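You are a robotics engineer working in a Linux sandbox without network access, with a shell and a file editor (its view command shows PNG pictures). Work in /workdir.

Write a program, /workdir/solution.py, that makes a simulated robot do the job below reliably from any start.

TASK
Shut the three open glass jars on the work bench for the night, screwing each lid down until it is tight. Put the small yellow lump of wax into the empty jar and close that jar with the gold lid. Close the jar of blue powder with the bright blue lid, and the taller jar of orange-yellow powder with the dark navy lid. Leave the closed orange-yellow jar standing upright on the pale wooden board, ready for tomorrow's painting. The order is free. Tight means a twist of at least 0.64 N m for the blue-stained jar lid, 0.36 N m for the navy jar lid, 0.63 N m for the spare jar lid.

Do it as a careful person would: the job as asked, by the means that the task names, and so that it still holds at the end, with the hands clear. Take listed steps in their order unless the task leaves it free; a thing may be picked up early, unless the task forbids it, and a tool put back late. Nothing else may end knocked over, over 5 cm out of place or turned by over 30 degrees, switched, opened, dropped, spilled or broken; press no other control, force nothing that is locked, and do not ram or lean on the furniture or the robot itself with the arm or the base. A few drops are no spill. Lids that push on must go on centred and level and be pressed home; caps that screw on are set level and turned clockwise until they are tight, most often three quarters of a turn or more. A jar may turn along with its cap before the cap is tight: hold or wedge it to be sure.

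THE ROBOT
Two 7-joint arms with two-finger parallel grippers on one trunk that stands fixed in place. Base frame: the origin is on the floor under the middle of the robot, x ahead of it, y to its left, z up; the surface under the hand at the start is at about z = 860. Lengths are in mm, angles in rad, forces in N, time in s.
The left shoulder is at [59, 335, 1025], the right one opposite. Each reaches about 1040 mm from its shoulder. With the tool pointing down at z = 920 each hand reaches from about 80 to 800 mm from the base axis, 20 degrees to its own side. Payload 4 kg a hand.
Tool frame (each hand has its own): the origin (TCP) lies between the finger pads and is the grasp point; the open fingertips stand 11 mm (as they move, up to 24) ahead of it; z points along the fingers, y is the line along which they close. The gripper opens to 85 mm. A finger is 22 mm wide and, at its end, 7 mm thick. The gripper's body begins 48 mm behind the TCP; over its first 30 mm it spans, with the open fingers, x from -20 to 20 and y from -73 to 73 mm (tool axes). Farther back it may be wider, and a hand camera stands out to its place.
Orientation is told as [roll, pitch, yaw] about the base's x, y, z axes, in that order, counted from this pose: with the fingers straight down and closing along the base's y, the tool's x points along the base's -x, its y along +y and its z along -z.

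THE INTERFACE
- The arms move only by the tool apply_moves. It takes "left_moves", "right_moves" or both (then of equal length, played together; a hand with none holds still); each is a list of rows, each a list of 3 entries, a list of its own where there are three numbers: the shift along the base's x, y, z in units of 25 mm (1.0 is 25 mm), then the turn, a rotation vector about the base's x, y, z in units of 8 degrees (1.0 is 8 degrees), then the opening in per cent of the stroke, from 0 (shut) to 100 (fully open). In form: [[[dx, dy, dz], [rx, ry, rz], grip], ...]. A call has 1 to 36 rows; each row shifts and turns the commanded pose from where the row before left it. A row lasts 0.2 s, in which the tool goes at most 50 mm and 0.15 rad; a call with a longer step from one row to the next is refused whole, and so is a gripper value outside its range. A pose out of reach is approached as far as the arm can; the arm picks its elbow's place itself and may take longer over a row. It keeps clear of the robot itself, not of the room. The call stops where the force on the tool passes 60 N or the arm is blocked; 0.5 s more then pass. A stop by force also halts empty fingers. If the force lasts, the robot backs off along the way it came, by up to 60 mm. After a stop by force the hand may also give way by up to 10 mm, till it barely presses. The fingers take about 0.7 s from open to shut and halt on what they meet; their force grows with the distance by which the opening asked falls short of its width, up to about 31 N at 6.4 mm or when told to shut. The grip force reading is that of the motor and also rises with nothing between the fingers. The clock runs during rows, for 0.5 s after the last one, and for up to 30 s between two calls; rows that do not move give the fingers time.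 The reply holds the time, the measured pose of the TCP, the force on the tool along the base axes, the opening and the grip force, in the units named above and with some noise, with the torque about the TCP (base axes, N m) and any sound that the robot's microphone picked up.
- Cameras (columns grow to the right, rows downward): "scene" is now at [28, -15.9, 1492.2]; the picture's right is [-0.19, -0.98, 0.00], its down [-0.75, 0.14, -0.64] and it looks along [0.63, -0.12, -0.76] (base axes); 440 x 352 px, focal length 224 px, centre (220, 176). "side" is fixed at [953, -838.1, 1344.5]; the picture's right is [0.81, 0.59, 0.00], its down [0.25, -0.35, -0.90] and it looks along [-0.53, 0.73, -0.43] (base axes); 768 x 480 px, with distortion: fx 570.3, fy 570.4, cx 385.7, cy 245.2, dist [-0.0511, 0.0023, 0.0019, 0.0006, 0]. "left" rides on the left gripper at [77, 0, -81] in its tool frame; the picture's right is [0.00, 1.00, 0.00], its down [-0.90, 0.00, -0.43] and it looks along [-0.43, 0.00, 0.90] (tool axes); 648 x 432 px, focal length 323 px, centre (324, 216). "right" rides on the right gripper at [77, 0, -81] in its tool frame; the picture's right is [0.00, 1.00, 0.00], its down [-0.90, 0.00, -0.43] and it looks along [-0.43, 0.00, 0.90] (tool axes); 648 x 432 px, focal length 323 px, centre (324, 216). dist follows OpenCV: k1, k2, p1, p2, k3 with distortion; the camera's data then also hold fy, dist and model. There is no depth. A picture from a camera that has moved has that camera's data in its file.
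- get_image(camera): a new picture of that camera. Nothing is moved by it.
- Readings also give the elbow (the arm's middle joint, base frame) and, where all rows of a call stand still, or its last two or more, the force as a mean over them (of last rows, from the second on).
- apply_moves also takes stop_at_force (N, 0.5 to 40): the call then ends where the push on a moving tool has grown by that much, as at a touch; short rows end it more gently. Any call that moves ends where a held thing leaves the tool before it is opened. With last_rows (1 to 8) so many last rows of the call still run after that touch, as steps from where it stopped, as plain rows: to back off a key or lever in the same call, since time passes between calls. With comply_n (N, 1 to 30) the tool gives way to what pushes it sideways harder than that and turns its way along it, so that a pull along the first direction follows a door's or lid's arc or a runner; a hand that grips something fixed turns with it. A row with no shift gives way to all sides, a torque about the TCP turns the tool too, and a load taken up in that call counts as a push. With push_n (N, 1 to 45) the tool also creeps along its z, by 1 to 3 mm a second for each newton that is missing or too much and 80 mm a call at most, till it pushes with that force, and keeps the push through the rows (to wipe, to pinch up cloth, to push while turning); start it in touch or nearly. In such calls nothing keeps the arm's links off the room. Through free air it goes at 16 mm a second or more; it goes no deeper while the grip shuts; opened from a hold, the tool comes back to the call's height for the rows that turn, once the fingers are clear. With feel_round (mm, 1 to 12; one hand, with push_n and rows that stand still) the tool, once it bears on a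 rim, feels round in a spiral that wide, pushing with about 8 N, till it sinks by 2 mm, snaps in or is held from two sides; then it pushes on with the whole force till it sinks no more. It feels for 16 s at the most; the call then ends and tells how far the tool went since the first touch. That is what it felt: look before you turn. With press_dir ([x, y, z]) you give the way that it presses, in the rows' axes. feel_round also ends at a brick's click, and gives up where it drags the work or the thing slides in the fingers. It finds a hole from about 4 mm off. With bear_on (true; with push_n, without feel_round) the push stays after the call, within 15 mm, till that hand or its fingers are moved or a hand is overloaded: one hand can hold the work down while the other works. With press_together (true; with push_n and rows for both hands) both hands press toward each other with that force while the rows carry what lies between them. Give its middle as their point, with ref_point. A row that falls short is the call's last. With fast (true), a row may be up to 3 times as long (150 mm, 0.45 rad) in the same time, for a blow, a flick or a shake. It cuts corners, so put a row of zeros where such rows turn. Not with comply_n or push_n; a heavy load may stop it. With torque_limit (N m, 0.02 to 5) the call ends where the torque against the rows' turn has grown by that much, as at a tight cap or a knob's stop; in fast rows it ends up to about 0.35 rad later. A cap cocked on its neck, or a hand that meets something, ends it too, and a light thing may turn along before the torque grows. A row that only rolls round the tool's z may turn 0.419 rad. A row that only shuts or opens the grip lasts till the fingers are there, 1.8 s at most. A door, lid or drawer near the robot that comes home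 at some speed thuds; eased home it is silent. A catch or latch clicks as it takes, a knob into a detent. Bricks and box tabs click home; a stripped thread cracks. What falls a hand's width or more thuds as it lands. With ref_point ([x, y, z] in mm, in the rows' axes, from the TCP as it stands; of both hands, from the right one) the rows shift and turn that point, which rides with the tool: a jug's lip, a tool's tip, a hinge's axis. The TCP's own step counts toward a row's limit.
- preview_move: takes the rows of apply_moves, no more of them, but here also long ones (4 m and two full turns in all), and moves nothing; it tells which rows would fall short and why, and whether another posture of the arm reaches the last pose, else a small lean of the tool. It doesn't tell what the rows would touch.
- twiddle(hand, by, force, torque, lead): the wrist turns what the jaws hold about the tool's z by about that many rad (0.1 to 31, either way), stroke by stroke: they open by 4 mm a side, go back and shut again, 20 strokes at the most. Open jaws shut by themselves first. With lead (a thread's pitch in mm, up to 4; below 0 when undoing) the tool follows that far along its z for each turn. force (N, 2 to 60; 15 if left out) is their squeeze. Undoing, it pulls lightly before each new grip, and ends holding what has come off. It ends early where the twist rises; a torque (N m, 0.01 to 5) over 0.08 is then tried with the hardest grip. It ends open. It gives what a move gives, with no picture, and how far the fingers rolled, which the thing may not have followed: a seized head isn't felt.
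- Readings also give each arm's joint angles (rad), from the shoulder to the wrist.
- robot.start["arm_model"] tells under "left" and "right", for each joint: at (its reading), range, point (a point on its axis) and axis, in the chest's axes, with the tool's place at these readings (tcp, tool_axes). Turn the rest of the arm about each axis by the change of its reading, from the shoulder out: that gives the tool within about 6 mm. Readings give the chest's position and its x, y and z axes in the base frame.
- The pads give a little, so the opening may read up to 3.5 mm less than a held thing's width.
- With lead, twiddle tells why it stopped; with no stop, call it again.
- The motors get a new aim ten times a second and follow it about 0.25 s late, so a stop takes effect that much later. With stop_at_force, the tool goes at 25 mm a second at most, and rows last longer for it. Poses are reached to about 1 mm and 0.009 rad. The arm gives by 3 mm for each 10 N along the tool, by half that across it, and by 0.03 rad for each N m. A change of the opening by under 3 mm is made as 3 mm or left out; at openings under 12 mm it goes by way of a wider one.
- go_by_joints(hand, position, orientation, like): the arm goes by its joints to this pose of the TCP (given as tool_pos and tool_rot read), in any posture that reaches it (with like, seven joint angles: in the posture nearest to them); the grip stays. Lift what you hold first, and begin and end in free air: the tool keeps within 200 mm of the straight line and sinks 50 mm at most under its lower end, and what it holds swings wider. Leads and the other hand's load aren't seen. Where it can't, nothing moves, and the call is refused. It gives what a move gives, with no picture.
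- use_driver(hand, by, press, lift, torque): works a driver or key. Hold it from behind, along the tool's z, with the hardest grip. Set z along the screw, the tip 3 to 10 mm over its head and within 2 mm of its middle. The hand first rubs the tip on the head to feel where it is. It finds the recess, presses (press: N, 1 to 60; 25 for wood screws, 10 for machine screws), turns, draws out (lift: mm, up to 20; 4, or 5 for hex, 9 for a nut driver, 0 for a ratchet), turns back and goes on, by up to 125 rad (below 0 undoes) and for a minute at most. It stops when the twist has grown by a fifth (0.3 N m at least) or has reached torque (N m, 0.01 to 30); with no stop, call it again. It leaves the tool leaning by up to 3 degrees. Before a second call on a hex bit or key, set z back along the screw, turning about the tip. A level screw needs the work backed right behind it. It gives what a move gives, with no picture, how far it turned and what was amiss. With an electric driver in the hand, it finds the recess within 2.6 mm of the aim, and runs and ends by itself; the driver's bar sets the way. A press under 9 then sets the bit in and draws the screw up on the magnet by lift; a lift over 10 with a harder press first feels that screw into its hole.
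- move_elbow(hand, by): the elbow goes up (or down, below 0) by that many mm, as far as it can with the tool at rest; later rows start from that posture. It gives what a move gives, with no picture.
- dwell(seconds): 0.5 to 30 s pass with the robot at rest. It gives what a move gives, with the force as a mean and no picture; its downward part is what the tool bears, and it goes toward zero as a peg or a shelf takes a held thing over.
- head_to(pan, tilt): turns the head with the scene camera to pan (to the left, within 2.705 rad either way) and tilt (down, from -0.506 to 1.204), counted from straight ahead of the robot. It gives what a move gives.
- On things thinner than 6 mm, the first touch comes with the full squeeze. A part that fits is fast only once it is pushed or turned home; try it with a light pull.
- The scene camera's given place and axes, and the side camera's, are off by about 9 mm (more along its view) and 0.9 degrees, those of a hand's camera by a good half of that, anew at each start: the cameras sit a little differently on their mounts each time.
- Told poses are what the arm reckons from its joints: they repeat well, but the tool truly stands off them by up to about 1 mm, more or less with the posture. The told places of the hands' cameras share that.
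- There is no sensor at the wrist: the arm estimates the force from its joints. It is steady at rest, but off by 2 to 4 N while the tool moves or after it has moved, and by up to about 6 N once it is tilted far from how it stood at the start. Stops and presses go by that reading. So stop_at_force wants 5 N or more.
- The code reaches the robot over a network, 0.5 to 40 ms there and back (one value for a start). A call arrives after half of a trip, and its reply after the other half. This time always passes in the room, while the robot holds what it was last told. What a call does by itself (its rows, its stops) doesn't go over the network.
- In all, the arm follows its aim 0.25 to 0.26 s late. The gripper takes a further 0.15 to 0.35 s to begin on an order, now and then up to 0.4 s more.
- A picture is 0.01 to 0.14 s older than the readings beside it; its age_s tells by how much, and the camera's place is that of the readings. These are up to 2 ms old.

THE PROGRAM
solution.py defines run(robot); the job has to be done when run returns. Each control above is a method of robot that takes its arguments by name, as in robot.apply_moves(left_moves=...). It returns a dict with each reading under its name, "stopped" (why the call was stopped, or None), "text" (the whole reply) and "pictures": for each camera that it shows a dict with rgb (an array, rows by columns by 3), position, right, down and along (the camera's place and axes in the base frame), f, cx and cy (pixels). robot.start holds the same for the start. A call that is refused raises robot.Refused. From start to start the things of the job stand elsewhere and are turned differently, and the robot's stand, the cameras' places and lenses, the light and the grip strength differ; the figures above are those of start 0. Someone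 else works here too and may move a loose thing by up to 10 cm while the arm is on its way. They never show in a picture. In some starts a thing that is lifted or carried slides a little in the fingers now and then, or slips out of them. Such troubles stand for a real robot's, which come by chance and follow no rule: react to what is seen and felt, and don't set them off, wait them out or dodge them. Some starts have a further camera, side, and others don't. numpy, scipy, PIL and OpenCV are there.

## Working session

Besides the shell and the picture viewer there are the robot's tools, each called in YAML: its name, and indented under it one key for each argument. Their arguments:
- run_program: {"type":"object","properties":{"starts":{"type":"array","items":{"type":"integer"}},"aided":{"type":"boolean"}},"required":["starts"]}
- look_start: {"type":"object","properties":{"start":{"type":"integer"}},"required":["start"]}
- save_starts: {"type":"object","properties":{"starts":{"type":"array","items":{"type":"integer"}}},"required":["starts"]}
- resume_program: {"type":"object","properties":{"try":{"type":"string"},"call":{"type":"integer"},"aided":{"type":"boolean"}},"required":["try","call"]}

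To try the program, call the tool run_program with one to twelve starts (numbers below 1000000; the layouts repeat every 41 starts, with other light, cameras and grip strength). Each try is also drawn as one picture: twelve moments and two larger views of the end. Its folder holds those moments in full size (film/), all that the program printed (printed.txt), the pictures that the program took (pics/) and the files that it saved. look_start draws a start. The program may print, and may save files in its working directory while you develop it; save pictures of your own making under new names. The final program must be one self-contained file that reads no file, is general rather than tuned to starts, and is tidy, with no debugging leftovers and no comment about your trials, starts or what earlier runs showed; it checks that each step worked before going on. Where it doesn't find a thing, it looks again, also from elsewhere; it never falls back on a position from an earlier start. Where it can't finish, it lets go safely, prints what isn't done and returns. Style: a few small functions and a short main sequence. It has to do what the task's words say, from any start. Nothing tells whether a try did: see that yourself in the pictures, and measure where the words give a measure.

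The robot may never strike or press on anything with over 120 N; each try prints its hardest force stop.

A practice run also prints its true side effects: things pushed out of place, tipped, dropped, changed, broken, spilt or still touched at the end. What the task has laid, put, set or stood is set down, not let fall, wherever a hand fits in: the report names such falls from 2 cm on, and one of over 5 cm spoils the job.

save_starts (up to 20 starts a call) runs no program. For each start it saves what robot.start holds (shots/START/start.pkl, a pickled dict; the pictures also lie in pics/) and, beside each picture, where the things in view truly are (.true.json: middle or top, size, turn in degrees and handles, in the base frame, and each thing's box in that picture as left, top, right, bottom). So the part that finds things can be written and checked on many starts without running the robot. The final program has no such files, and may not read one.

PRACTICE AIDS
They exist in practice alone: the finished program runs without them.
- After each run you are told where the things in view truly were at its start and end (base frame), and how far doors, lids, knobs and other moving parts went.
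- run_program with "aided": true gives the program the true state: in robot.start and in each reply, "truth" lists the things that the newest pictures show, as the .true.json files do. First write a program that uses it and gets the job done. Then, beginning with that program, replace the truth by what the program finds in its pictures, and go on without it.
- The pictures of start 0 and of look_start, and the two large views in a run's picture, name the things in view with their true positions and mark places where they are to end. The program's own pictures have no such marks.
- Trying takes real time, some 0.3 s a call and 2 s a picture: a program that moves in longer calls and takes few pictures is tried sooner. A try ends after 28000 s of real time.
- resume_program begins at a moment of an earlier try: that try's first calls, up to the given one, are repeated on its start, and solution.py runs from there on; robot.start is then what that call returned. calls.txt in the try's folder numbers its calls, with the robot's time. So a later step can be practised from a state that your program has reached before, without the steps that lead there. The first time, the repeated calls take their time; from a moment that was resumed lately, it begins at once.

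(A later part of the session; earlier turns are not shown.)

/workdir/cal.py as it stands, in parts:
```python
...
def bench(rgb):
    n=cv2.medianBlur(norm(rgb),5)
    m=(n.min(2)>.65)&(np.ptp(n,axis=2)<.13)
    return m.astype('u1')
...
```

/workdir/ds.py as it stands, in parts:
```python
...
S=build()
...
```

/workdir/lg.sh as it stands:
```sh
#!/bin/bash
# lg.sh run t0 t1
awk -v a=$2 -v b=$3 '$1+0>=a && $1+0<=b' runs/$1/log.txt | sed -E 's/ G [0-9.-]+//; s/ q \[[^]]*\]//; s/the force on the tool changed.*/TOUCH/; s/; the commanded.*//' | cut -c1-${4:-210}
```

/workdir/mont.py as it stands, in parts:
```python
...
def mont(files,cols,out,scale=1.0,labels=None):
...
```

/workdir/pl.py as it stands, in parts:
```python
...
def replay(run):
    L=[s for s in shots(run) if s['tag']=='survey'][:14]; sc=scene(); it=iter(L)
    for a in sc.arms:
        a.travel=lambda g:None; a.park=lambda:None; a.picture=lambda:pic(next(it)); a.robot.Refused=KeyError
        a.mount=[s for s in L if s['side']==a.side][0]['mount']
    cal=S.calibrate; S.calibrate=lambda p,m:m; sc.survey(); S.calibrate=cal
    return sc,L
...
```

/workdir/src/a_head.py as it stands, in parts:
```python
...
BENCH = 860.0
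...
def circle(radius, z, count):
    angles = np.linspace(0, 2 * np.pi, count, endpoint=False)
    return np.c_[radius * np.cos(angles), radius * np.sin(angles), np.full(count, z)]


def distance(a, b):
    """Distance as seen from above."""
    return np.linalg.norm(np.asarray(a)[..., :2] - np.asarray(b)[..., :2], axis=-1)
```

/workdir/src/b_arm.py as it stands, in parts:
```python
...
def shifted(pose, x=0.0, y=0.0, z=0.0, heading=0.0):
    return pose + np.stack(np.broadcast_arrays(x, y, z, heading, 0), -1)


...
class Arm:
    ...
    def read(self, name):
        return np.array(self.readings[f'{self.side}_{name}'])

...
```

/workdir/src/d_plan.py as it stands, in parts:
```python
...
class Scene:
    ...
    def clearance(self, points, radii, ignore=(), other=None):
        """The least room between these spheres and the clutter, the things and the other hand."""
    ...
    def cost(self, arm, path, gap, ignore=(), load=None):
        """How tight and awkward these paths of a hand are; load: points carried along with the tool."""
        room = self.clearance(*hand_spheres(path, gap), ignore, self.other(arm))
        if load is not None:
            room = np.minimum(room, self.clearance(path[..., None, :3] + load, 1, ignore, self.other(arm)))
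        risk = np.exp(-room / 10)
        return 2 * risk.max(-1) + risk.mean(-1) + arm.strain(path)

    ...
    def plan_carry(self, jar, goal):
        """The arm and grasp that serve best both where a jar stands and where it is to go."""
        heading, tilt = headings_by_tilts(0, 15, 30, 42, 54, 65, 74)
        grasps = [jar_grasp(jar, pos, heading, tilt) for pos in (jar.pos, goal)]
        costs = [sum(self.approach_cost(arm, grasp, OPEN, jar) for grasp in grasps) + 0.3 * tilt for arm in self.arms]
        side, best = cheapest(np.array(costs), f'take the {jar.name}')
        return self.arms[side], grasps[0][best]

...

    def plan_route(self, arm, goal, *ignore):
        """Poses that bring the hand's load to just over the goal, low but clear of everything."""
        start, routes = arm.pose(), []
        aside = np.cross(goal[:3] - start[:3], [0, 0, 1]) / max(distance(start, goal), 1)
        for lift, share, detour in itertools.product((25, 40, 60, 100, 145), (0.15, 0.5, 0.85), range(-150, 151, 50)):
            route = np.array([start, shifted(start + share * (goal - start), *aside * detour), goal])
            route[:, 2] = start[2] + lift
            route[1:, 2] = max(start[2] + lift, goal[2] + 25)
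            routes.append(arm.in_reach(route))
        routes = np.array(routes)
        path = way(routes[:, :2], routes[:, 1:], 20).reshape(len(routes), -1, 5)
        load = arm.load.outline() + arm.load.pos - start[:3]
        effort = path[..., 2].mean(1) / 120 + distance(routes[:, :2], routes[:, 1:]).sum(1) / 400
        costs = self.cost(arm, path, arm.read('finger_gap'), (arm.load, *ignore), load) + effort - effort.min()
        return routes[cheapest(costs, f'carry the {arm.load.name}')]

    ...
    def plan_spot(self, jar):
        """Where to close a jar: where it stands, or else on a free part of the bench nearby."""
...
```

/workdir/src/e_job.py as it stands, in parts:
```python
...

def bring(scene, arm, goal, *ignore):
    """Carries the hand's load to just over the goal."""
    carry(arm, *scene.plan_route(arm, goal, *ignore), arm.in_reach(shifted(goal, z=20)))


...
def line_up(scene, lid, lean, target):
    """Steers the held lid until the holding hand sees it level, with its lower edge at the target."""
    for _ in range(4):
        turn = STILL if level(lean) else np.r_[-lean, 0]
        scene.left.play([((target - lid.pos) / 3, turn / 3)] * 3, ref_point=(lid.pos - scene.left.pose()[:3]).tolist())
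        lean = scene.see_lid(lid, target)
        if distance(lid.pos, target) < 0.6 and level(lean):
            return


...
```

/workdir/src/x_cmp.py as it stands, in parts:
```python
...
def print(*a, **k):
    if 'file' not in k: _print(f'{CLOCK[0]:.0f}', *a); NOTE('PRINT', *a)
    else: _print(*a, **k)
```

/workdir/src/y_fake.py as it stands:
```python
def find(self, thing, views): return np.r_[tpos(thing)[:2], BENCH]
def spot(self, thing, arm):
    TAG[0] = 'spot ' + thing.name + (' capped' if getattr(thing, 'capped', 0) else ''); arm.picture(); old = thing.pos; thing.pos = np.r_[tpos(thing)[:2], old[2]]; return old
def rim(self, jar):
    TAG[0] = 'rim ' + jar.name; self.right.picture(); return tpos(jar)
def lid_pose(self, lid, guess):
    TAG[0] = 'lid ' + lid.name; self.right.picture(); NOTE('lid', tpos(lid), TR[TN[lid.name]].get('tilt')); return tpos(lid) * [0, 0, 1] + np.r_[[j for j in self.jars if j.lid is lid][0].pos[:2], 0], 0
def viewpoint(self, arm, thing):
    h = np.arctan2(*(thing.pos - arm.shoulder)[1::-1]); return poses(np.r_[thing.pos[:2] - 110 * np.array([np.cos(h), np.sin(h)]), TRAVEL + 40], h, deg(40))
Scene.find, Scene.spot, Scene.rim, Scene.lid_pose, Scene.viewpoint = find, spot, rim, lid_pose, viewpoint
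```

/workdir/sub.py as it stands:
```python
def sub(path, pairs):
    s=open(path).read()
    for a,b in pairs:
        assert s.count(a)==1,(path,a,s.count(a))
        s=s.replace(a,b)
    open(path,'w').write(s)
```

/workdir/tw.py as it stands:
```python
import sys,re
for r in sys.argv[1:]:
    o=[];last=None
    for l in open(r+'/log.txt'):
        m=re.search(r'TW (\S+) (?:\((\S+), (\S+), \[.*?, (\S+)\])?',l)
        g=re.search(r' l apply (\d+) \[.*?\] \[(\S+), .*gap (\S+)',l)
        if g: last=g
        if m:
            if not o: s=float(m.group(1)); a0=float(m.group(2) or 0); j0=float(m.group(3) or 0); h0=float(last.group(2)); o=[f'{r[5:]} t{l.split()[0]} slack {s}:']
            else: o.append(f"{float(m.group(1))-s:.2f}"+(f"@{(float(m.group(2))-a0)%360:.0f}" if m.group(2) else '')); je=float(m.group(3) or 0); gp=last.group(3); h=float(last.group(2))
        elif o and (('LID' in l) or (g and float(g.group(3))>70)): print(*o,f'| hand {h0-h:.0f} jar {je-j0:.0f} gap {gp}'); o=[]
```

```bash
cd /workdir; python tw.py runs/023* | awk '{n=NF; s=$1" "$2" "$4; for(i=n-12;i<=n;i++) if(i>4) s=s" "$i; print s}' | cut -c5-200; grep -h -o "G [0-9.]*" runs/023_start14/log.txt | sort -k2 -n | tail -1;  for s in 17 18 19 20 21 22 23; do grep -h -o "G [0-9.]*" runs/023_start$s/log.txt | sort -k2 -n | tail -1; done | tr '\n' ' '
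```

```text
start14 t187.4 -0.12: 0.42@38 0.55@40 0.33@42 0.72@45 0.79@44 0.78@45 | hand 50 jar -5 gap 62.9
start14 t526.6 0.03: 0.53@45 0.36@46 0.28@45 0.08@45 0.43@45 0.45@45 | hand 93 jar -2 gap 60.8
start14 t807.1 0.05: 0.54@45 0.47@46 0.31@46 0.14@45 0.55@45 0.73@45 | hand 92 jar -16 gap 60.8
start17 t163.3 -0.06: 0.40@36 0.37@38 0.32@40 0.30@43 0.40@45 0.99@46 | hand 48 jar -2 gap 63.6
start17 t486.8 0.13: 0.63@38 0.65@41 0.74@43 0.69@45 1.09@45 1.53@45 | hand 48 jar -3 gap 61.6
start17 t600.5 0.12: 0.71@39 0.76@41 0.58@43 0.94@44 1.13@44 1.04@44 | hand 50 jar -2 gap 61.9
start18 t185.6 -0.1: 0.60@45 0.44@45 0.64@44 0.62@44 0.66@44 0.94@45 | hand 60 jar -4 gap 62.3
start18 t358.5 0.03: 0.53@43 0.69@45 0.81@45 0.91@45 1.08@45 1.31@45 | hand 56 jar -6 gap 60.8
start18 t471.2 -0.18: 0.80@44 0.98@45 0.66@45 0.74@45 1.04@45 1.47@45 | hand 55 jar -2 gap 60.4
start19 t163.1 -0.4: 0.31@35 0.21@38 0.36@41 0.32@44 0.85@43 0.79@44 | hand 50 jar -1 gap 63.5
start19 t484.4 -0.15: 0.65@45 0.61@45 0.55@46 0.25@45 0.30@45 0.66@45 | hand 94 jar -4 gap 60.3
start19 t867.9 -0.2: 0.70@40 0.72@42 0.86@43 0.93@43 0.99@43 1.21@43 | hand 69 jar -9 gap 60.9
start20 t186.9 0.22: 0.20@45 0.26@44 0.52@44 0.66@44 0.66@44 0.88@44 | hand 69 jar -9 gap 62.8
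start20 t396.7 0.08: 0.48@44 0.44@44 0.36@44 0.25@45 0.51@45 0.94@45 | hand 93 jar -2 gap 60.8
start20 t551.9 0.04: 0.19@44 0.25@45 0.40@45 0.78@44 0.70@44 0.66@45 | hand 93 jar -3 gap 61.6
start21 t185.5 -0.04: 0.26@36 0.26@38 0.28@41 0.39@44 0.86@44 0.84@44 | hand 48 jar -2 gap 63.5
start21 t384.8 -0.08: 0.95@44 0.85@45 0.31@44 0.96@44 1.09@45 1.24@45 | hand 66 jar -10 gap 60.3
start21 t525.4 -0.02: 0.50@36 0.55@39 0.58@42 0.67@45 1.01@45 1.27@45 | hand 51 jar -2 gap 60.9
start22 t184.1 -0.02: 0.42@40 0.46@42 0.55@44 0.44@43 0.86@44 1.09@43 | hand 52 jar -2 gap 62.4
start22 t359.5 0.02: 0.78@40 0.74@42 0.72@44 0.76@45 1.04@44 1.25@44 | hand 53 jar -4 gap 60.4
start22 t447.1 0.02: 0.62@45 0.54@44 0.68@44 0.89@44 1.15@44 1.40@45 | hand 73 jar -13 gap 60.8
start23 t193.4 -0.15: 0.51@37 0.49@40 0.47@42 0.27@43 0.64@45 1.29@45 | hand 48 jar -2 gap 63.3
start23 t367.7 0.0: 0.78@38 0.76@40 0.57@42 0.67@45 1.08@45 1.20@45 | hand 50 jar -2 gap 60.5
start23 t445.5 -0.16: 0.96@44 1.12@44 0.52@45 0.83@44 0.69@45 1.08@45 | hand 57 jar -10 gap 61.3
G 22.6
G 44.4 G 37.5 G 28.6 G 20.4 G 32.3 G 35.4 G 34.5 
```

```bash
cd /workdir; ./lg.sh 023_start17 241 258 150 | grep -v LOC; echo; ./lg.sh 023_start19 205 215 150| grep -v LOC; echo; ./lg.sh 023_start19 550 559 150| grep -v LOC;  echo; ./lg.sh 023_start19 676 692 150| grep -v LOC; echo; ./lg.sh 023_start21 245 270 150 | grep -E "LOC|PRINT|~"
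```

```text
 241.4 l apply 15 [340.5, 51.2, 922.1] [-30.0, -0.0] gap 85.2 F [0.3, 0.9, -0.7] 
 243.1 l apply 3 [340.5, 51.2, 922.5] [-30.0, -0.0] gap 66.8 F [0.3, 1.1, -0.7] 
 244.5 l apply 2 [340.3, 51.3, 948.2] [-30.0, -0.0] gap 56.4 F [-0.3, 0.1, -0.1] stopped in row 2 (left hand): the held thing left the tool
 245.6 l apply 3 [340.0, 51.1, 948.8] [-30.0, -0.0] gap 54.8 F [-0.6, 0.0, 0.7] 
 245.6 PRINT While trying to put the wax into the empty jar: the empty jar slid down in the fingers.
 246.7 l apply 11 [339.9, 51.4, 948.8] [-30.0, -0.0] gap 54.8 F [-0.6, 0.7, -0.9] stopped in row 3 (left hand): TOUCH
 248.3 l apply 3 [339.9, 51.4, 948.8] [-30.0, -0.0] gap 85.2 F [-0.1, 0.1, -2.0] 
 249.4 l apply 3 [339.7, 51.4, 1018.9] [-30.0, 0.0] gap 85.2 F [0.2, 1.1, -2.6] 
 250.3 l apply 2 [340.6, 51.7, 1070.1] [-30.0, 0.0] gap 85.2 F [-0.5, 0.7, -2.8] 
 254.1 l go_by 0 [369.4, 400.1, 1200.4] [-10.0, 28.0] gap 85.2 F [0.7, -0.5, -2.4] 
 256.3 l go_by 0 [370.4, 400.7, 1200.6] [7.0, 28.0] gap 85.2 F [-0.1, -0.6, -1.4] 

 207.3 r apply 15 [628.6, 168.8, 946.7] [60.0, 30.0] gap 85.3 F [2.6, -0.5, 2.0] 
 209.5 r apply 3 [628.6, 169.2, 947.5] [60.0, 30.0] gap 66.4 F [2.6, -0.3, 1.9] 
 211.2 r apply 3 [628.6, 168.8, 1007.4] [60.0, 30.0] gap 23.5 F [2.8, 1.6, 3.2] stopped in row 3 (right hand): the held thing left the tool
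 211.2    ~ ochre pigment jar [630.0, 172.0, 918.0] -> [623.0, 181.0, 918.0] 65.0 0
 211.2    ~ navy jar lid [630.0, 172.0, 973.0] -> [623.0, 181.0, 973.0] -169.0 0
 212.3 r apply 3 [628.6, 168.8, 1007.1] [60.0, 30.0] gap 0.0 F [3.1, 0.6, 2.0] 
 212.3 PRINT While trying to stand the orange-yellow jar on the board: the orange-yellow jar slipped out of the fingers.
 213.8 r apply 3 [628.6, 168.8, 1007.1] [60.0, 30.0] gap 6.1 F [3.1, 0.6, 2.0] 
 214.9 r apply 3 [622.0, 156.3, 1070.2] [60.0, 30.0] gap 6.1 F [3.5, 0.8, 1.2] 

 551.7 l apply 3 [500.5, 89.5, 922.3] [-100.0, -0.0] gap 66.4 F [-0.9, 1.1, 0.4] 
 553.1 l apply 3 [500.4, 89.1, 982.4] [-100.0, -0.0] gap 66.4 F [-1.0, 0.2, -2.2] 
 553.1    ~ wax lump [498.0, 88.0, 870.0] -> [498.0, 88.0, 930.0] -73.0 0
 553.1    ~ spare jar [501.0, 90.0, 903.0] -> [501.0, 89.0, 963.0] 151.0 0
 553.1    ~ spare jar lid [501.0, 90.0, 943.0] -> [501.0, 89.0, 1003.0] -178.0 0
 554.1 l apply 2 [478.5, 76.6, 982.6] [-100.0, -0.0] gap 66.4 F [-0.3, -0.1, -1.9] 
 554.1    ~ wax lump [498.0, 88.0, 930.0] -> [475.0, 75.0, 930.0] -73.0 0
 554.1    ~ spare jar [501.0, 89.0, 963.0] -> [478.0, 77.0, 963.0] 151.0 0
 554.1    ~ spare jar lid [501.0, 89.0, 1003.0] -> [479.0, 77.0, 1003.0] -178.0 0
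 556.0 l apply 7 [360.4, 7.5, 981.8] [-100.0, -0.0] gap 29.3 F [-0.7, 0.7, 0.2] stopped in row 7 (left hand): the held thing left the tool
 556.0    ~ wax lump [475.0, 75.0, 930.0] -> [427.0, 38.0, 870.0] -102.0 0
 556.0    ~ spare jar [478.0, 77.0, 963.0] -> [405.0, 36.0, 903.0] 158.0 0
 556.0    ~ spare jar lid [479.0, 77.0, 1003.0] -> [405.0, 36.0, 943.0] -171.0 0
 557.1 l apply 3 [360.6, 7.6, 981.8] [-100.0, -0.0] gap 0.0 F [-1.0, 0.6, 0.0] 
 557.1 PRINT While trying to put the jar with the wax back: the empty jar slipped out of the fingers.
 558.6 l apply 3 [360.6, 7.6, 981.8] [-100.0, -0.0] gap 6.1 F [-1.0, 0.6, 0.0] 

 677.1 l apply 14 [403.4, 34.9, 921.5] [-70.0, -0.0] gap 85.3 F [-1.4, 0.3, 1.2] 
 678.8 l apply 3 [403.5, 35.0, 921.8] [-70.0, 0.0] gap 66.1 F [-1.4, 0.7, 1.1] 
 679.9 l apply 2 [403.1, 35.0, 947.5] [-70.0, 0.0] gap 66.1 F [-1.4, -0.2, -3.2] 
 679.9    ~ wax lump [426.0, 38.0, 870.0] -> [426.0, 38.0, 895.0] -100.0 0
 679.9    ~ spare jar [404.0, 35.0, 903.0] -> [404.0, 36.0, 928.0] 158.0 0
 679.9    ~ spare jar lid [404.0, 35.0, 943.0] -> [404.0, 36.0, 969.0] -171.0 0
 681.2 l apply 3 [356.5, 5.8, 946.9] [-70.0, -0.0] gap 60.9 F [-0.8, -0.2, 3.8] 
 681.2    ~ wax lump [426.0, 38.0, 895.0] -> [379.0, 15.0, 871.0] -100.0 2
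 681.2    ~ spare jar [404.0, 36.0, 928.0] -> [357.0, 11.0, 904.0] 158.0 2
 681.2    ~ spare jar lid [404.0, 36.0, 969.0] -> [356.0, 11.0, 944.0] -171.0 2
 682.3 l apply 3 [356.4, 5.9, 947.1] [-70.0, -0.0] gap 60.9 F [-0.6, -0.2, 1.8] 
 682.3 PRINT While trying to put the jar with the wax back: the empty jar slid down in the fingers.
 683.3 l apply 2 [356.7, 6.0, 971.2] [-70.0, -0.0] gap 60.9 F [-1.3, 0.6, -3.4] 
 683.3    ~ wax lump [379.0, 15.0, 871.0] -> [379.0, 15.0, 896.0] -100.0 2
 683.3    ~ spare jar [357.0, 11.0, 904.0] -> [357.0, 12.0, 928.0] 158.0 2
 683.3    ~ spare jar lid [355.0, 11.0, 944.0] -> [356.0, 11.0, 968.0] -171.0 2
 684.0 l apply 1 [363.9, 10.1, 982.3] [-70.0, 0.0] gap 60.9 F [-2.1, 0.9, -1.6] 
 684.0    ~ wax lump [379.0, 15.0, 896.0] -> [387.0, 19.0, 907.0] -100.0 2
 684.0    ~ spare jar [357.0, 12.0, 928.0] -> [365.0, 16.0, 939.0] 158.0 2
 684.0    ~ spare jar lid [356.0, 11.0, 968.0] -> [363.0, 15.0, 980.0] -171.0 2
 685.1 l apply 3 [403.9, 35.8, 981.5] [-70.0, -0.0] gap 60.9 F [-2.6, -0.7, -0.9] 
 685.1    ~ wax lump [387.0, 19.0, 907.0] -> [426.0, 45.0, 906.0] -100.0 2
 685.1    ~ spare jar [365.0, 16.0, 939.0] -> [404.0, 41.0, 938.0] 158.0 2
 685.1    ~ spare jar lid [363.0, 15.0, 980.0] -> [403.0, 41.0, 979.0] -171.0 2
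 685.8 l apply 1 [402.7, 33.9, 976.6] [-70.0, -0.0] gap 60.9 F [-1.2, 0.6, 0.6] 
 685.8    ~ wax lump [426.0, 45.0, 906.0] -> [425.0, 43.0, 901.0] -100.0 2
 685.8    ~ spare jar [404.0, 41.0, 938.0] -> [403.0, 39.0, 933.0] 158.0 2
 685.8    ~ spare jar lid [403.0, 41.0, 979.0] -> [402.0, 39.0, 974.0] -171.0 2
 688.7 l apply 20 [403.7, 34.3, 947.2] [-70.0, -0.0] gap 60.9 F [-2.4, 0.6, 2.2] stopped in row 12 (left hand): TOUCH
 688.7    ~ wax lump [425.0, 43.0, 901.0] -> [426.0, 43.0, 871.0] -100.0 2
 688.7    ~ spare jar [403.0, 39.0, 933.0] -> [404.0, 40.0, 904.0] 158.0 2
 688.7    ~ spare jar lid [402.0, 39.0, 974.0] -> [402.0, 39.0, 944.0] -171.0 2
 690.2 l apply 3 [403.6, 34.3, 947.2] [-70.0, 0.0] gap 85.3 F [-2.4, 0.7, 0.6] 
 690.2    ~ spare jar lid [402.0, 39.0, 944.0] -> [405.0, 40.0, 943.0] -172.0 0
 691.5 l apply 3 [403.1, 34.3, 1017.5] [-70.0, 0.0] gap 85.3 F [-1.9, 0.1, -1.5] 

 245.8   LOC spot board | board [864.1, -348.2, 860.0] fit 0.47 err [-1.9, -5.2, 0.0]
 245.8   LOC spot orange-yellow jar capped | orange-yellow jar [867.6, -349.7, 878.0] fit 0.94 err [-1.4, 0.3, 0.0]
 248.6   LOC spot empty jar | empty jar [689.6, 2.9, 860.0] fit 0.91 err [-0.4, 0.9, 0.0]
 249.9    ~ spare jar [690.0, 2.0, 903.0] -> [708.0, 59.0, 903.0] 170.0 0
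 249.9   LOC spot empty jar | empty jar [706.4, 57.1, 860.0] fit 0.77 err [-1.6, -1.9, 0.0]
 249.9 PRINT While trying to put the wax into the empty jar: the empty jar has been moved.
 251.2    ~ spare jar [708.0, 59.0, 903.0] -> [714.0, 77.0, 903.0] 170.0 0
 258.9   LOC spot empty jar | empty jar [713.7, 76.6, 860.0] fit 0.79 err [-0.3, -0.4, 0.0]
 258.9 PRINT While trying to put the wax into the empty jar: the empty jar has been moved.
 266.0   LOC spot empty jar | empty jar [713.2, 78.3, 860.0] fit 1.0 err [-0.8, 1.3, 0.0]
 267.4   LOC spot empty jar | empty jar [714.3, 77.5, 860.0] fit 0.88 err [0.3, 0.5, 0.0]
```

```bash
cd /workdir; python - <<'E'
from sub import sub
sub('src/d_plan.py',[('''        costs = self.cost(arm, path, arm.read('finger_gap'), (arm.load, *ignore), load) + effort - effort.min()
''','''        # Should the load slip, it had better come down on bare bench.
        landing = (path[..., None, :3] + load) * [1, 1, 0] + [0, 0, BENCH]
        effort += 2 * np.mean(self.clearance(landing, 0, [arm.load]) < 3, 1)
        costs = self.cost(arm, path, arm.read('finger_gap'), [arm.load], load) + effort - effort.min()
'''),("def plan_route(self, arm, goal, *ignore):","def plan_route(self, arm, goal):")])
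sub('src/e_job.py',[("def bring(scene, arm, goal, *ignore):","def bring(scene, arm, goal):"),("scene.plan_route(arm, goal, *ignore)","scene.plan_route(arm, goal)"),("    for _ in range(4):\n        try:\n            if look_again","    for _ in range(7):\n        try:\n            if look_again")])
E
cat > rt.py <<'E'
# draws the planned carrying routes on the map
from pl import *
ims=[]
for run in sys.argv[1:]:
    sc,L=replay(run); H=(sc.room<0).sum(2)*8
    im=cv2.cvtColor(np.where(H==0,255,np.clip(190-H,0,255)).astype('u1'),cv2.COLOR_GRAY2BGR)[:230,40:330]; im=cv2.resize(im,None,fx=2,fy=2,interpolation=0)
    px=lambda p:(int((p[1]+800-160)/2),int((p[0]-100)/2))
    for t in sc.loose: cv2.circle(im,px(t.pos),int(t.radius/2),(0,160,0),1)
    o=[]
    def route(jar,goal):
        a,g=sc.plan_carry(jar,goal); a.pose=lambda:g; a.load=jar; a.read=lambda n:66; t=time.time()
        r=sc.plan_route(a,S.shifted(g,*(goal-jar.pos))); a.load=None; o.append((int(r[0,2]-g[2]),int(r[1,2]-g[2]),round(time.time()-t,1)))
        P=r[:,:3]-g[:3]+jar.pos
        for p,q in zip(P,P[1:]): cv2.line(im,px(p),px(q),(0,0,255) if jar is sc.tall else (255,0,0),2)
        jar.pos=goal
    for jar in (sc.tall,sc.empty,sc.blue):
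        home=jar.pos; spot=sc.plan_spot(jar)
        if S.distance(spot,home)>5: route(jar,spot)
        if jar is sc.empty: sc.loose.remove(sc.wax)
        sc.loose.remove(jar.lid); jar.capped=True
        if jar is sc.tall: home=sc.board.pos+[0,0,18]
        if S.distance(jar.pos,home)>20: route(jar,home)
    print(run,o); ims.append(im[::-1,::-1].copy())
mont(ims,3,'v/a.png',1)
E
python rt.py runs/023_start{19,17,20,21,14} runs/022_start{10,46,47,9} | grep -v ^count
```

```text
runs/023_start19 [(100, 100, 0.2), (25, 25, 0.2), (25, 25, 0.2)]
runs/023_start17 [(100, 100, 0.2), (25, 25, 0.2), (25, 25, 0.2)]
runs/023_start20 [(60, 60, 0.2), (145, 145, 0.2), (25, 25, 0.2), (25, 25, 0.2), (40, 40, 0.2), (40, 40, 0.2)]
runs/023_start21 [(60, 60, 0.2), (144, 144, 0.2), (25, 25, 0.2), (25, 25, 0.2), (25, 25, 0.2), (25, 25, 0.2)]
runs/023_start14 [(40, 40, 0.2), (25, 43, 0.2), (25, 25, 0.2), (25, 25, 0.2), (40, 40, 0.2), (40, 40, 0.2)]
runs/022_start10 [(99, 99, 0.2), (25, 43, 0.2), (25, 25, 0.2), (25, 25, 0.2), (60, 60, 0.2), (60, 60, 0.2)]
runs/022_start46 [(145, 145, 0.2), (99, 99, 0.2), (100, 100, 0.2), (100, 100, 0.2)]
runs/022_start47 [(60, 60, 0.3), (100, 100, 0.2), (144, 144, 0.2), (144, 144, 0.2)]
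runs/022_start9 [(25, 25, 0.2), (60, 60, 0.2), (25, 25, 0.2), (25, 25, 0.2)]
```

View /workdir/v/a.png

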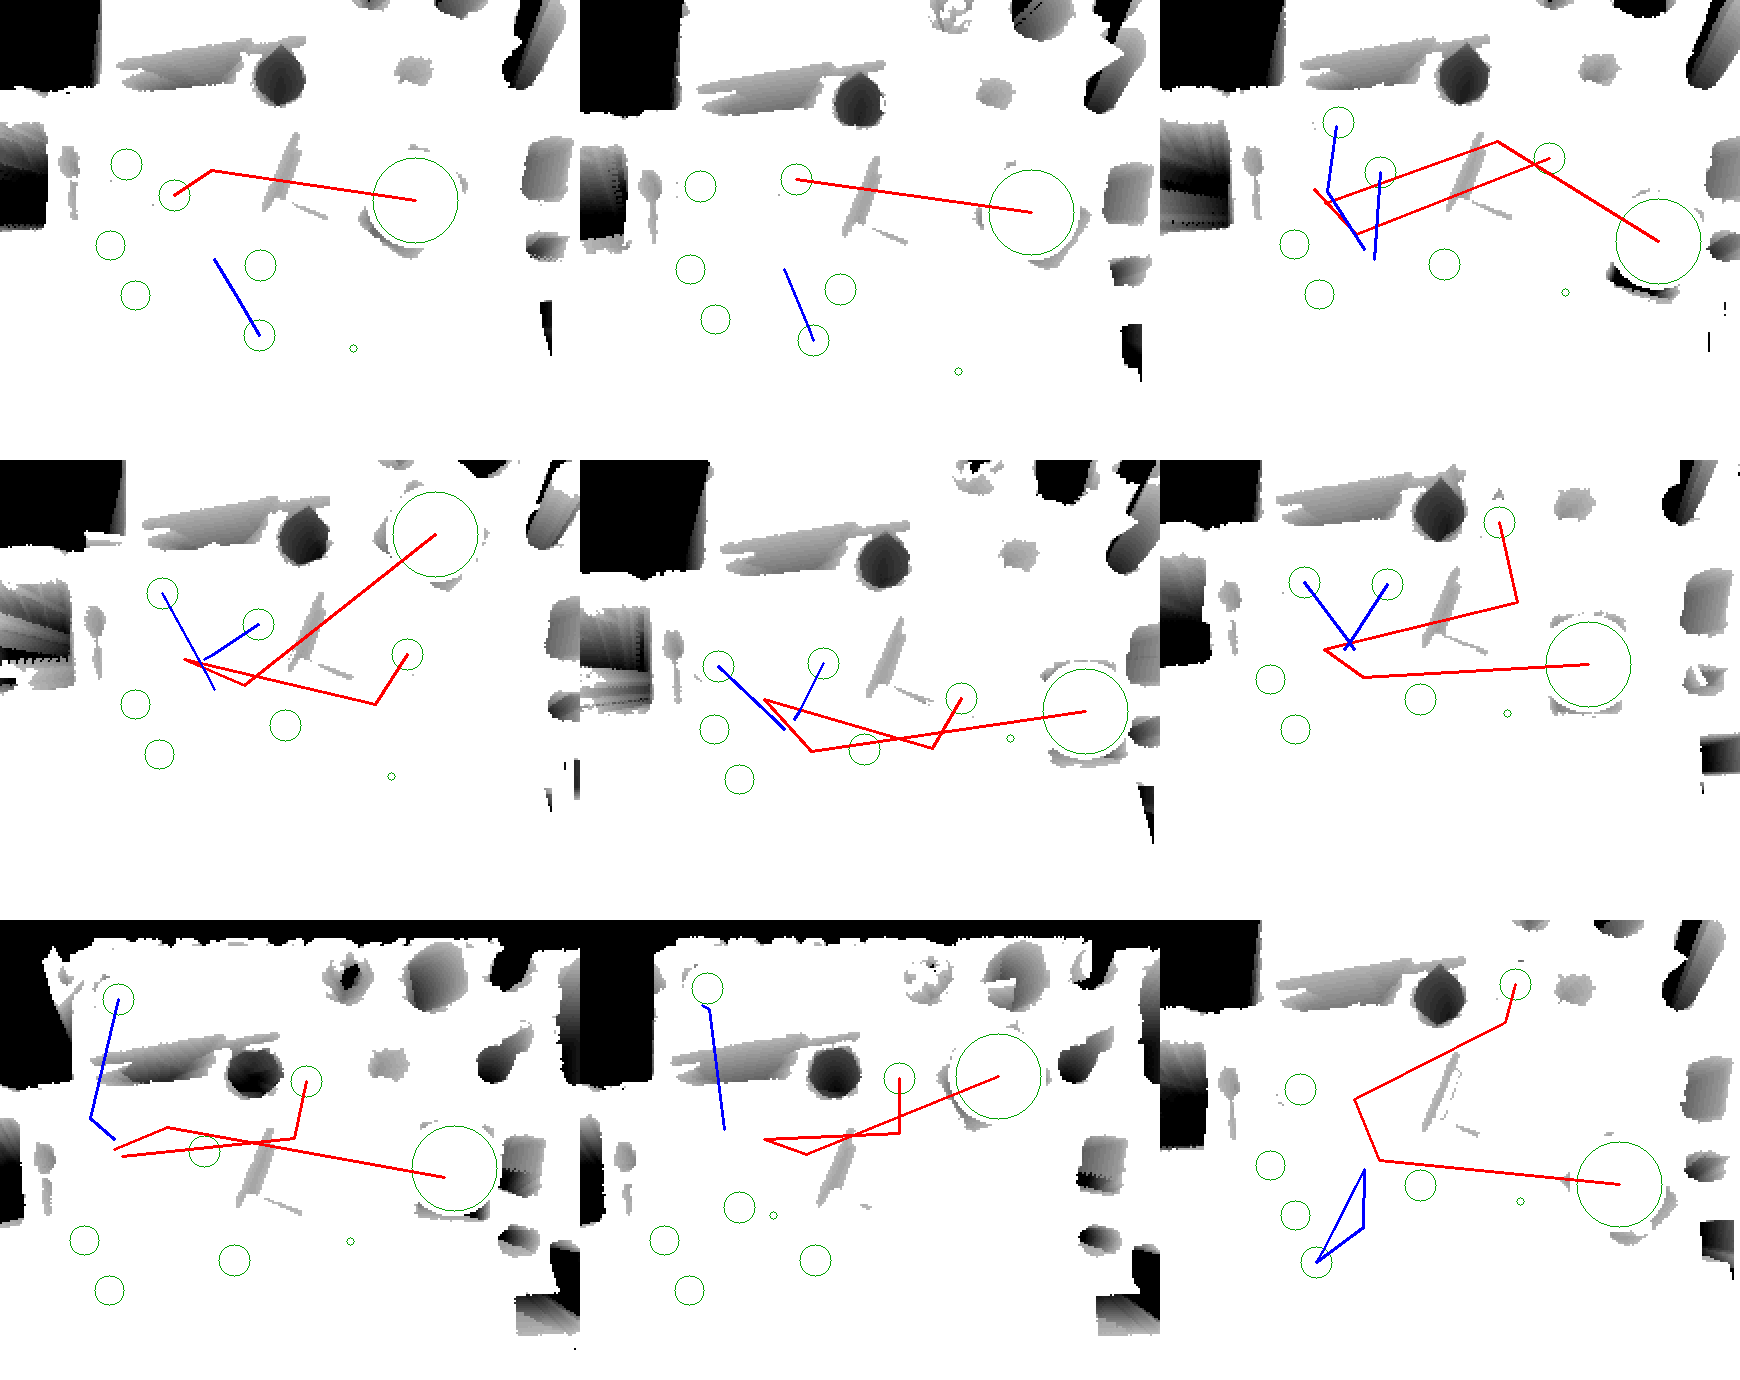

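```bash
cd /workdir; cat mk.sh; wc -l src/*; cat src/a_head.py src/b_arm.py
```

```text
#!/bin/bash
cd /workdir/src
case $1 in
 fake) cat a_head.py b_arm.py c_see.py d_plan.py e_job.py z_truth.py y_fake.py > ../solution.py;;
 log) cat a_head.py b_arm.py c_see.py d_plan.py e_job.py z_truth.py x_cmp.py > ../solution.py;;
 final) cat a_head.py b_arm.py c_see.py d_plan.py e_job.py > ../solution.py;;
esac
python -m py_compile ../solution.py && wc -l ../solution.py
   89 src/a_head.py
  173 src/b_arm.py
  210 src/c_see.py
  183 src/d_plan.py
  329 src/e_job.py
   22 src/x_cmp.py
   10 src/y_fake.py
   35 src/z_truth.py
 1051 total
"""Puts the wax into the empty jar, screws the three jars shut and stands the tall one on the board.

The hand cameras survey the bench first. Each jar is then brought to a place that both arms reach,
held by the right hand and closed by the left one, and carried back, or on to the board.
A pose is [x, y, z, heading, tilt]: the fingers close level, and lean by tilt from straight down
toward the heading, which is also the side that the hand's camera is on. Units: mm, rad, N.
"""
import itertools
from contextlib import suppress
from dataclasses import dataclass

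import cv2
import numpy as np
from scipy.ndimage import distance_transform_edt
from scipy.optimize import least_squares
from scipy.spatial.transform import Rotation

BENCH = 860.0
TRAVEL = BENCH + 210                      # the tool's height between tasks
NEAR = 70.0                               # height over a grasp from which the last look is taken
OPEN = 85.0
UPPER_ARM, FOREARM, HAND = 421.0, 314.0, 310.0
REACH = 708.0                             # from shoulder to wrist, with the elbow still bent
LID_GRASP, LID_SEAT = 19.5, 4.7           # a lid's lower edge lies this far under the tool, and under the rim
LOOKED_AT = np.array([-84, 0, 256])        # a point in the middle of a hand camera's picture, in tool axes
MAP_CORNER, MAP_SIZE = np.array([100.0, -800.0]), np.array([1100, 1500])
MAP_CELL = np.array([4.0, 4.0, 8.0])
deg = np.radians
HEADINGS = deg(np.arange(-140, 141, 10))
HOLD_HEADINGS, HOLD_TILT = deg(np.arange(15, 91, 7.5)), deg(77)
STROKE = 0.8                              # the turning hand swings this far to either side
STILL = np.zeros(3)

# Viewpoints of the left hand (x, y, height, heading and tilt in degrees); the first is its rest.
STATIONS = [(370, 400, 340, -10, 28), (540, 380, 310, -5, 50), (660, 300, 290, -75, 55),
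            (740, 120, 280, -10, 40), (580, 90, 300, 35, 45), (430, 120, 310, -85, 45),
            (400, 200, 250, 70, 15)]

# Colours as ranges of hue, saturation and brightness, the bench being white.
GOLD = (38, 0.38, 0.3), (56, 1, 2)
WAX_YELLOW = (42, 0.24, 0.3), (62, 1, 2)
ORANGE = (24, 0.55, 0.3), (40, 1, 2)
BLUE = (222, 0.45, 0.5), (252, 1, 2)
NAVY = (220, 0.2, 0.08), (255, 1, 0.63)
WOOD = (20, 0.11, 0.8), (64, 0.5, 2)
GREY = (0, 0, 0.3), (360, 0.15, 0.9)
COLOURLESS = (0, 0, 0.2), (360, 0.22, 2)


class Failed(Exception):
    """A step did not work out."""


class Moved(Failed):
    """A thing was found in another place."""


@dataclass(eq=False)
class Thing:
    name: str
    radius: float
    height: float
    colour: tuple
    pos: np.ndarray = None                # the middle of its foot

    def outline(self):
        """Points round its foot, waist and top, from the middle of its foot."""
        return np.vstack([circle(self.radius, z, 12) for z in np.linspace(0, self.height, 3)])


@dataclass(eq=False)
class Jar(Thing):
    lid: Thing = None
    filled: float = 0.0                   # height of the powder
    tight: float = 0.0                    # twist that the lid needs, N m
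    capped: bool = False
    home: np.ndarray = None               # where it was first taken from


def circle(radius, z, count):
    angles = np.linspace(0, 2 * np.pi, count, endpoint=False)
    return np.c_[radius * np.cos(angles), radius * np.sin(angles), np.full(count, z)]


def distance(a, b):
    """Distance as seen from above."""
    return np.linalg.norm(np.asarray(a)[..., :2] - np.asarray(b)[..., :2], axis=-1)


# ---------------------------------------------------------------- poses and arms

def poses(pos, heading, tilt):
    pos = np.asarray(pos, float)
    return np.stack(np.broadcast_arrays(*np.moveaxis(pos, -1, 0), heading, tilt), -1)


def shifted(pose, x=0.0, y=0.0, z=0.0, heading=0.0):
    return pose + np.stack(np.broadcast_arrays(x, y, z, heading, 0), -1)


def euler(order, *angles):
    angles = np.stack(np.broadcast_arrays(*angles), -1)
    return Rotation.from_euler(order, angles.reshape(-1, 3)).as_matrix().reshape(*angles.shape, 3)


def tool_axes(pose):
    return euler('ZYZ', pose[..., 3], np.pi - pose[..., 4], np.pi)


def drawn_back(pose, back, rise):
    return shifted(pose, -back * np.cos(pose[..., 3]), -back * np.sin(pose[..., 3]), rise)


def way(start, end, count=6):
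    return np.linspace(start, end, count, axis=-2)


def jar_grasp(jar, pos, heading, tilt):
    """The pose that takes a jar standing at pos just below its shoulder."""
    pose = poses(pos, heading, tilt)
    lean = np.sin(pose[..., 4])
    pose[..., 2] += jar.height - 32 - 7 * lean
    pose[..., :3] -= (8 - 4 * lean)[..., None] * tool_axes(pose)[..., 2]
    return pose


def hand_spheres(pose, gap):
    """Middles and radii of spheres that enclose the hand, its camera and the wrist."""
    pairs = [(0, gap / 2 + 3, 6, 11), (0, gap / 2 + 6, -14, 12), (0, gap / 2 + 10, -42, 21),
             (0, 50, -72, 23), (0, 18, -72, 25), (57, 22, -148, 30)]
    single = [(79, 0, -95, 22), (-40, 0, -99, 22), (0, 0, -115, 39), (0, 0, -155, 41)]
    single += [(0, 0, z, 48) for z in (-200, -250, -300)]
    spheres = np.vstack([pairs, np.multiply(pairs, [1, -1, 1, 1]), single])
    return pose[..., None, :3] + spheres[:, :3] @ tool_axes(pose).swapaxes(-1, -2), spheres[:, 3]


class Arm:
    """One arm with its gripper and camera. Both arms share the newest readings."""

    def __init__(self, robot, side, readings):
        self.robot, self.side, self.readings = robot, side, readings
        self.sign = 1 if side == 'left' else -1
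        self.shoulder = np.add(readings['chest position'], [60, 333 * self.sign, 0])
        self.stations = np.array([[x, y * self.sign, BENCH + z, deg(heading) * self.sign, deg(tilt)]
                                  for x, y, z, heading, tilt in STATIONS])
        self.mount = np.zeros(6)          # how the camera sits off its told place
        self.opening = OPEN
        self.load = self.taken_at = self.width = None

    def call(self, control, **arguments):
        reply = getattr(self.robot, control)(**arguments)
        self.readings.update(reply)
        return reply

    def read(self, name):
        return np.array(self.readings[f'{self.side}_{name}'])

    def axes(self):
        return Rotation.from_euler('xyz', self.read('tool_rot')).as_matrix() * [-1, 1, -1]

    def pose(self):
        _, closing, along = self.axes().T
        heading = np.arctan2(closing[0], -closing[1])
        ahead = along[0] * np.cos(heading) + along[1] * np.sin(heading)
        return poses(self.read('tool_pos'), heading, np.arctan2(ahead, -along[2]))

    def wrist(self, pose):
        return pose[..., :3] - HAND * tool_axes(pose)[..., 2] - self.shoulder

    def in_reach(self, pose):
        """The pose, drawn in toward the shoulder where the arm would be stretched."""
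        x, y, z = np.moveaxis(self.wrist(pose), -1, 0)
        excess = np.maximum(1 - np.sqrt(np.maximum(REACH ** 2 - z ** 2, 0)) / np.hypot(x, y), 0)
        return shifted(pose, -excess * x, -excess * y)

    def above(self, pose, rise=None):
        """The pose, at travelling height or higher by rise, from which the hand approaches this one."""
        rise = np.maximum(TRAVEL - pose[..., 2], 0) if rise is None else rise
        return self.in_reach(drawn_back(pose, rise * np.tan(0.4 * pose[..., 4]), rise))

    def way_down(self, pose):
        near = self.above(pose, NEAR)
        return np.concatenate([way(self.above(pose), near, 3), way(near, pose, 4)], -2)

    def joints(self, pose):
        """Joint angles for these poses, with the elbow up."""
        wrist = self.wrist(pose)
        reach, bearing = np.linalg.norm(wrist, axis=-1), np.arctan2(wrist[..., 1], wrist[..., 0])
        elbow = np.arccos(np.clip((reach ** 2 - UPPER_ARM ** 2 - FOREARM ** 2) / (2 * UPPER_ARM * FOREARM), -1, 1))
        lift = np.arccos(wrist[..., 2] / reach) - np.arctan2(FOREARM * np.sin(elbow), UPPER_ARM + FOREARM * np.cos(elbow))
        hand = euler('YZY', -lift - elbow, pose[..., 3] - bearing, np.pi - pose[..., 4])
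        way_round = np.where(hand[..., 0, 2] < 0, -1, 1)
        twist = np.arctan2(way_round * hand[..., 1, 2], way_round * hand[..., 0, 2])
        bend = way_round * np.arccos(np.clip(hand[..., 2, 2], -1, 1))
        roll = np.arctan2(way_round * hand[..., 2, 1], -way_round * hand[..., 2, 0])
        return np.stack([-self.sign * bearing, lift, 0 * lift, elbow, self.sign * twist, bend, self.sign * roll], -1)

    def strain(self, path):
        """How awkward these paths are for the arm; infinite where it cannot follow them."""
        angles = np.abs(self.joints(path))
        spare = np.stack([1.6 - angles[..., 0], angles[..., 3] - 0.42, 2.5 - angles[..., 3],
                          1.98 - angles[..., 5], 2.9 - angles[..., 6]]).min((0, -1))
        wrist_askew = (np.sin(angles[..., 4]) ** 2 * np.exp(-angles[..., 5] / 0.5)).max(-1)
        return np.where(spare > 0, 0.5 * np.exp(-np.abs(spare) / 0.15) + 0.5 * wrist_askew, np.inf)

    def play(self, rows, **options):
        """Plays rows of (shift in mm, rotation vector); tells why it stopped early, if it did."""
        rows = [[list(np.divide(shift, 25)), list(np.divide(turn, deg(8))), 100 * self.opening / OPEN]
                for shift, turn in rows]
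        for first in range(0, len(rows), 36):
            stopped = self.call('apply_moves', **{f'{self.side}_moves': rows[first:first + 36]}, **options)['stopped']
            if stopped:
                return stopped

    def move(self, goal, step=30, **options):
        """Goes straight toward the goal; tells why it stopped early, if it did."""
        start = self.pose()
        change = goal - start
        count = int(max(np.linalg.norm(change[:3]) / step, np.abs(change[3:]).sum() / 0.1)) + 1
        axes = tool_axes(way(start, goal, count + 1))
        axes[0] = self.axes()
        turns = Rotation.from_matrix(axes[1:] @ axes[:-1].swapaxes(1, 2)).as_rotvec()
        return self.play([(change[:3] / count, turn) for turn in turns], **options)

    def reach(self, goal, step=30, **options):
        """Goes straight to the goal, and fails if it does not get there."""
        stopped = self.move(goal, step, **options)
        if stopped or np.linalg.norm(self.pose()[:3] - goal[:3]) > 10:
            raise Failed(f'the {self.side} hand did not get through ({stopped or "out of reach"})')

    def rise(self):
        if self.pose()[2] < TRAVEL - NEAR - 10:
            self.move(self.above(self.pose(), NEAR))
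        if self.pose()[2] < TRAVEL - 10:
            self.move(self.above(self.pose()))

    def travel(self, goal):
        """Goes to a pose at travelling height or higher."""
        self.rise()
        angles = Rotation.from_matrix(tool_axes(goal) * [-1, 1, -1]).as_euler('xyz')
        reply = self.call('go_by_joints', hand=self.side, position=goal[:3].tolist(), orientation=angles.tolist(),
                          like=self.joints(goal).tolist())
        if reply['stopped']:
            raise Failed(f'the {self.side} arm was stopped ({reply["stopped"]})')

    def park(self):
        if np.linalg.norm((self.pose() - self.stations[0]) * [1, 1, 1, 100, 100]) > 20:
            self.travel(self.stations[0])

    def jaws(self, opening):
        """Opens or shuts the fingers and gives the gap that results."""
        self.opening = float(opening)
        self.play([(STILL, STILL)] * 3)
        return self.read('finger_gap')

    def picture(self):
        return self.robot.get_image(camera=self.side)['pictures'][self.side]

    def look(self):
        return View(self.picture(), self.mount)
```

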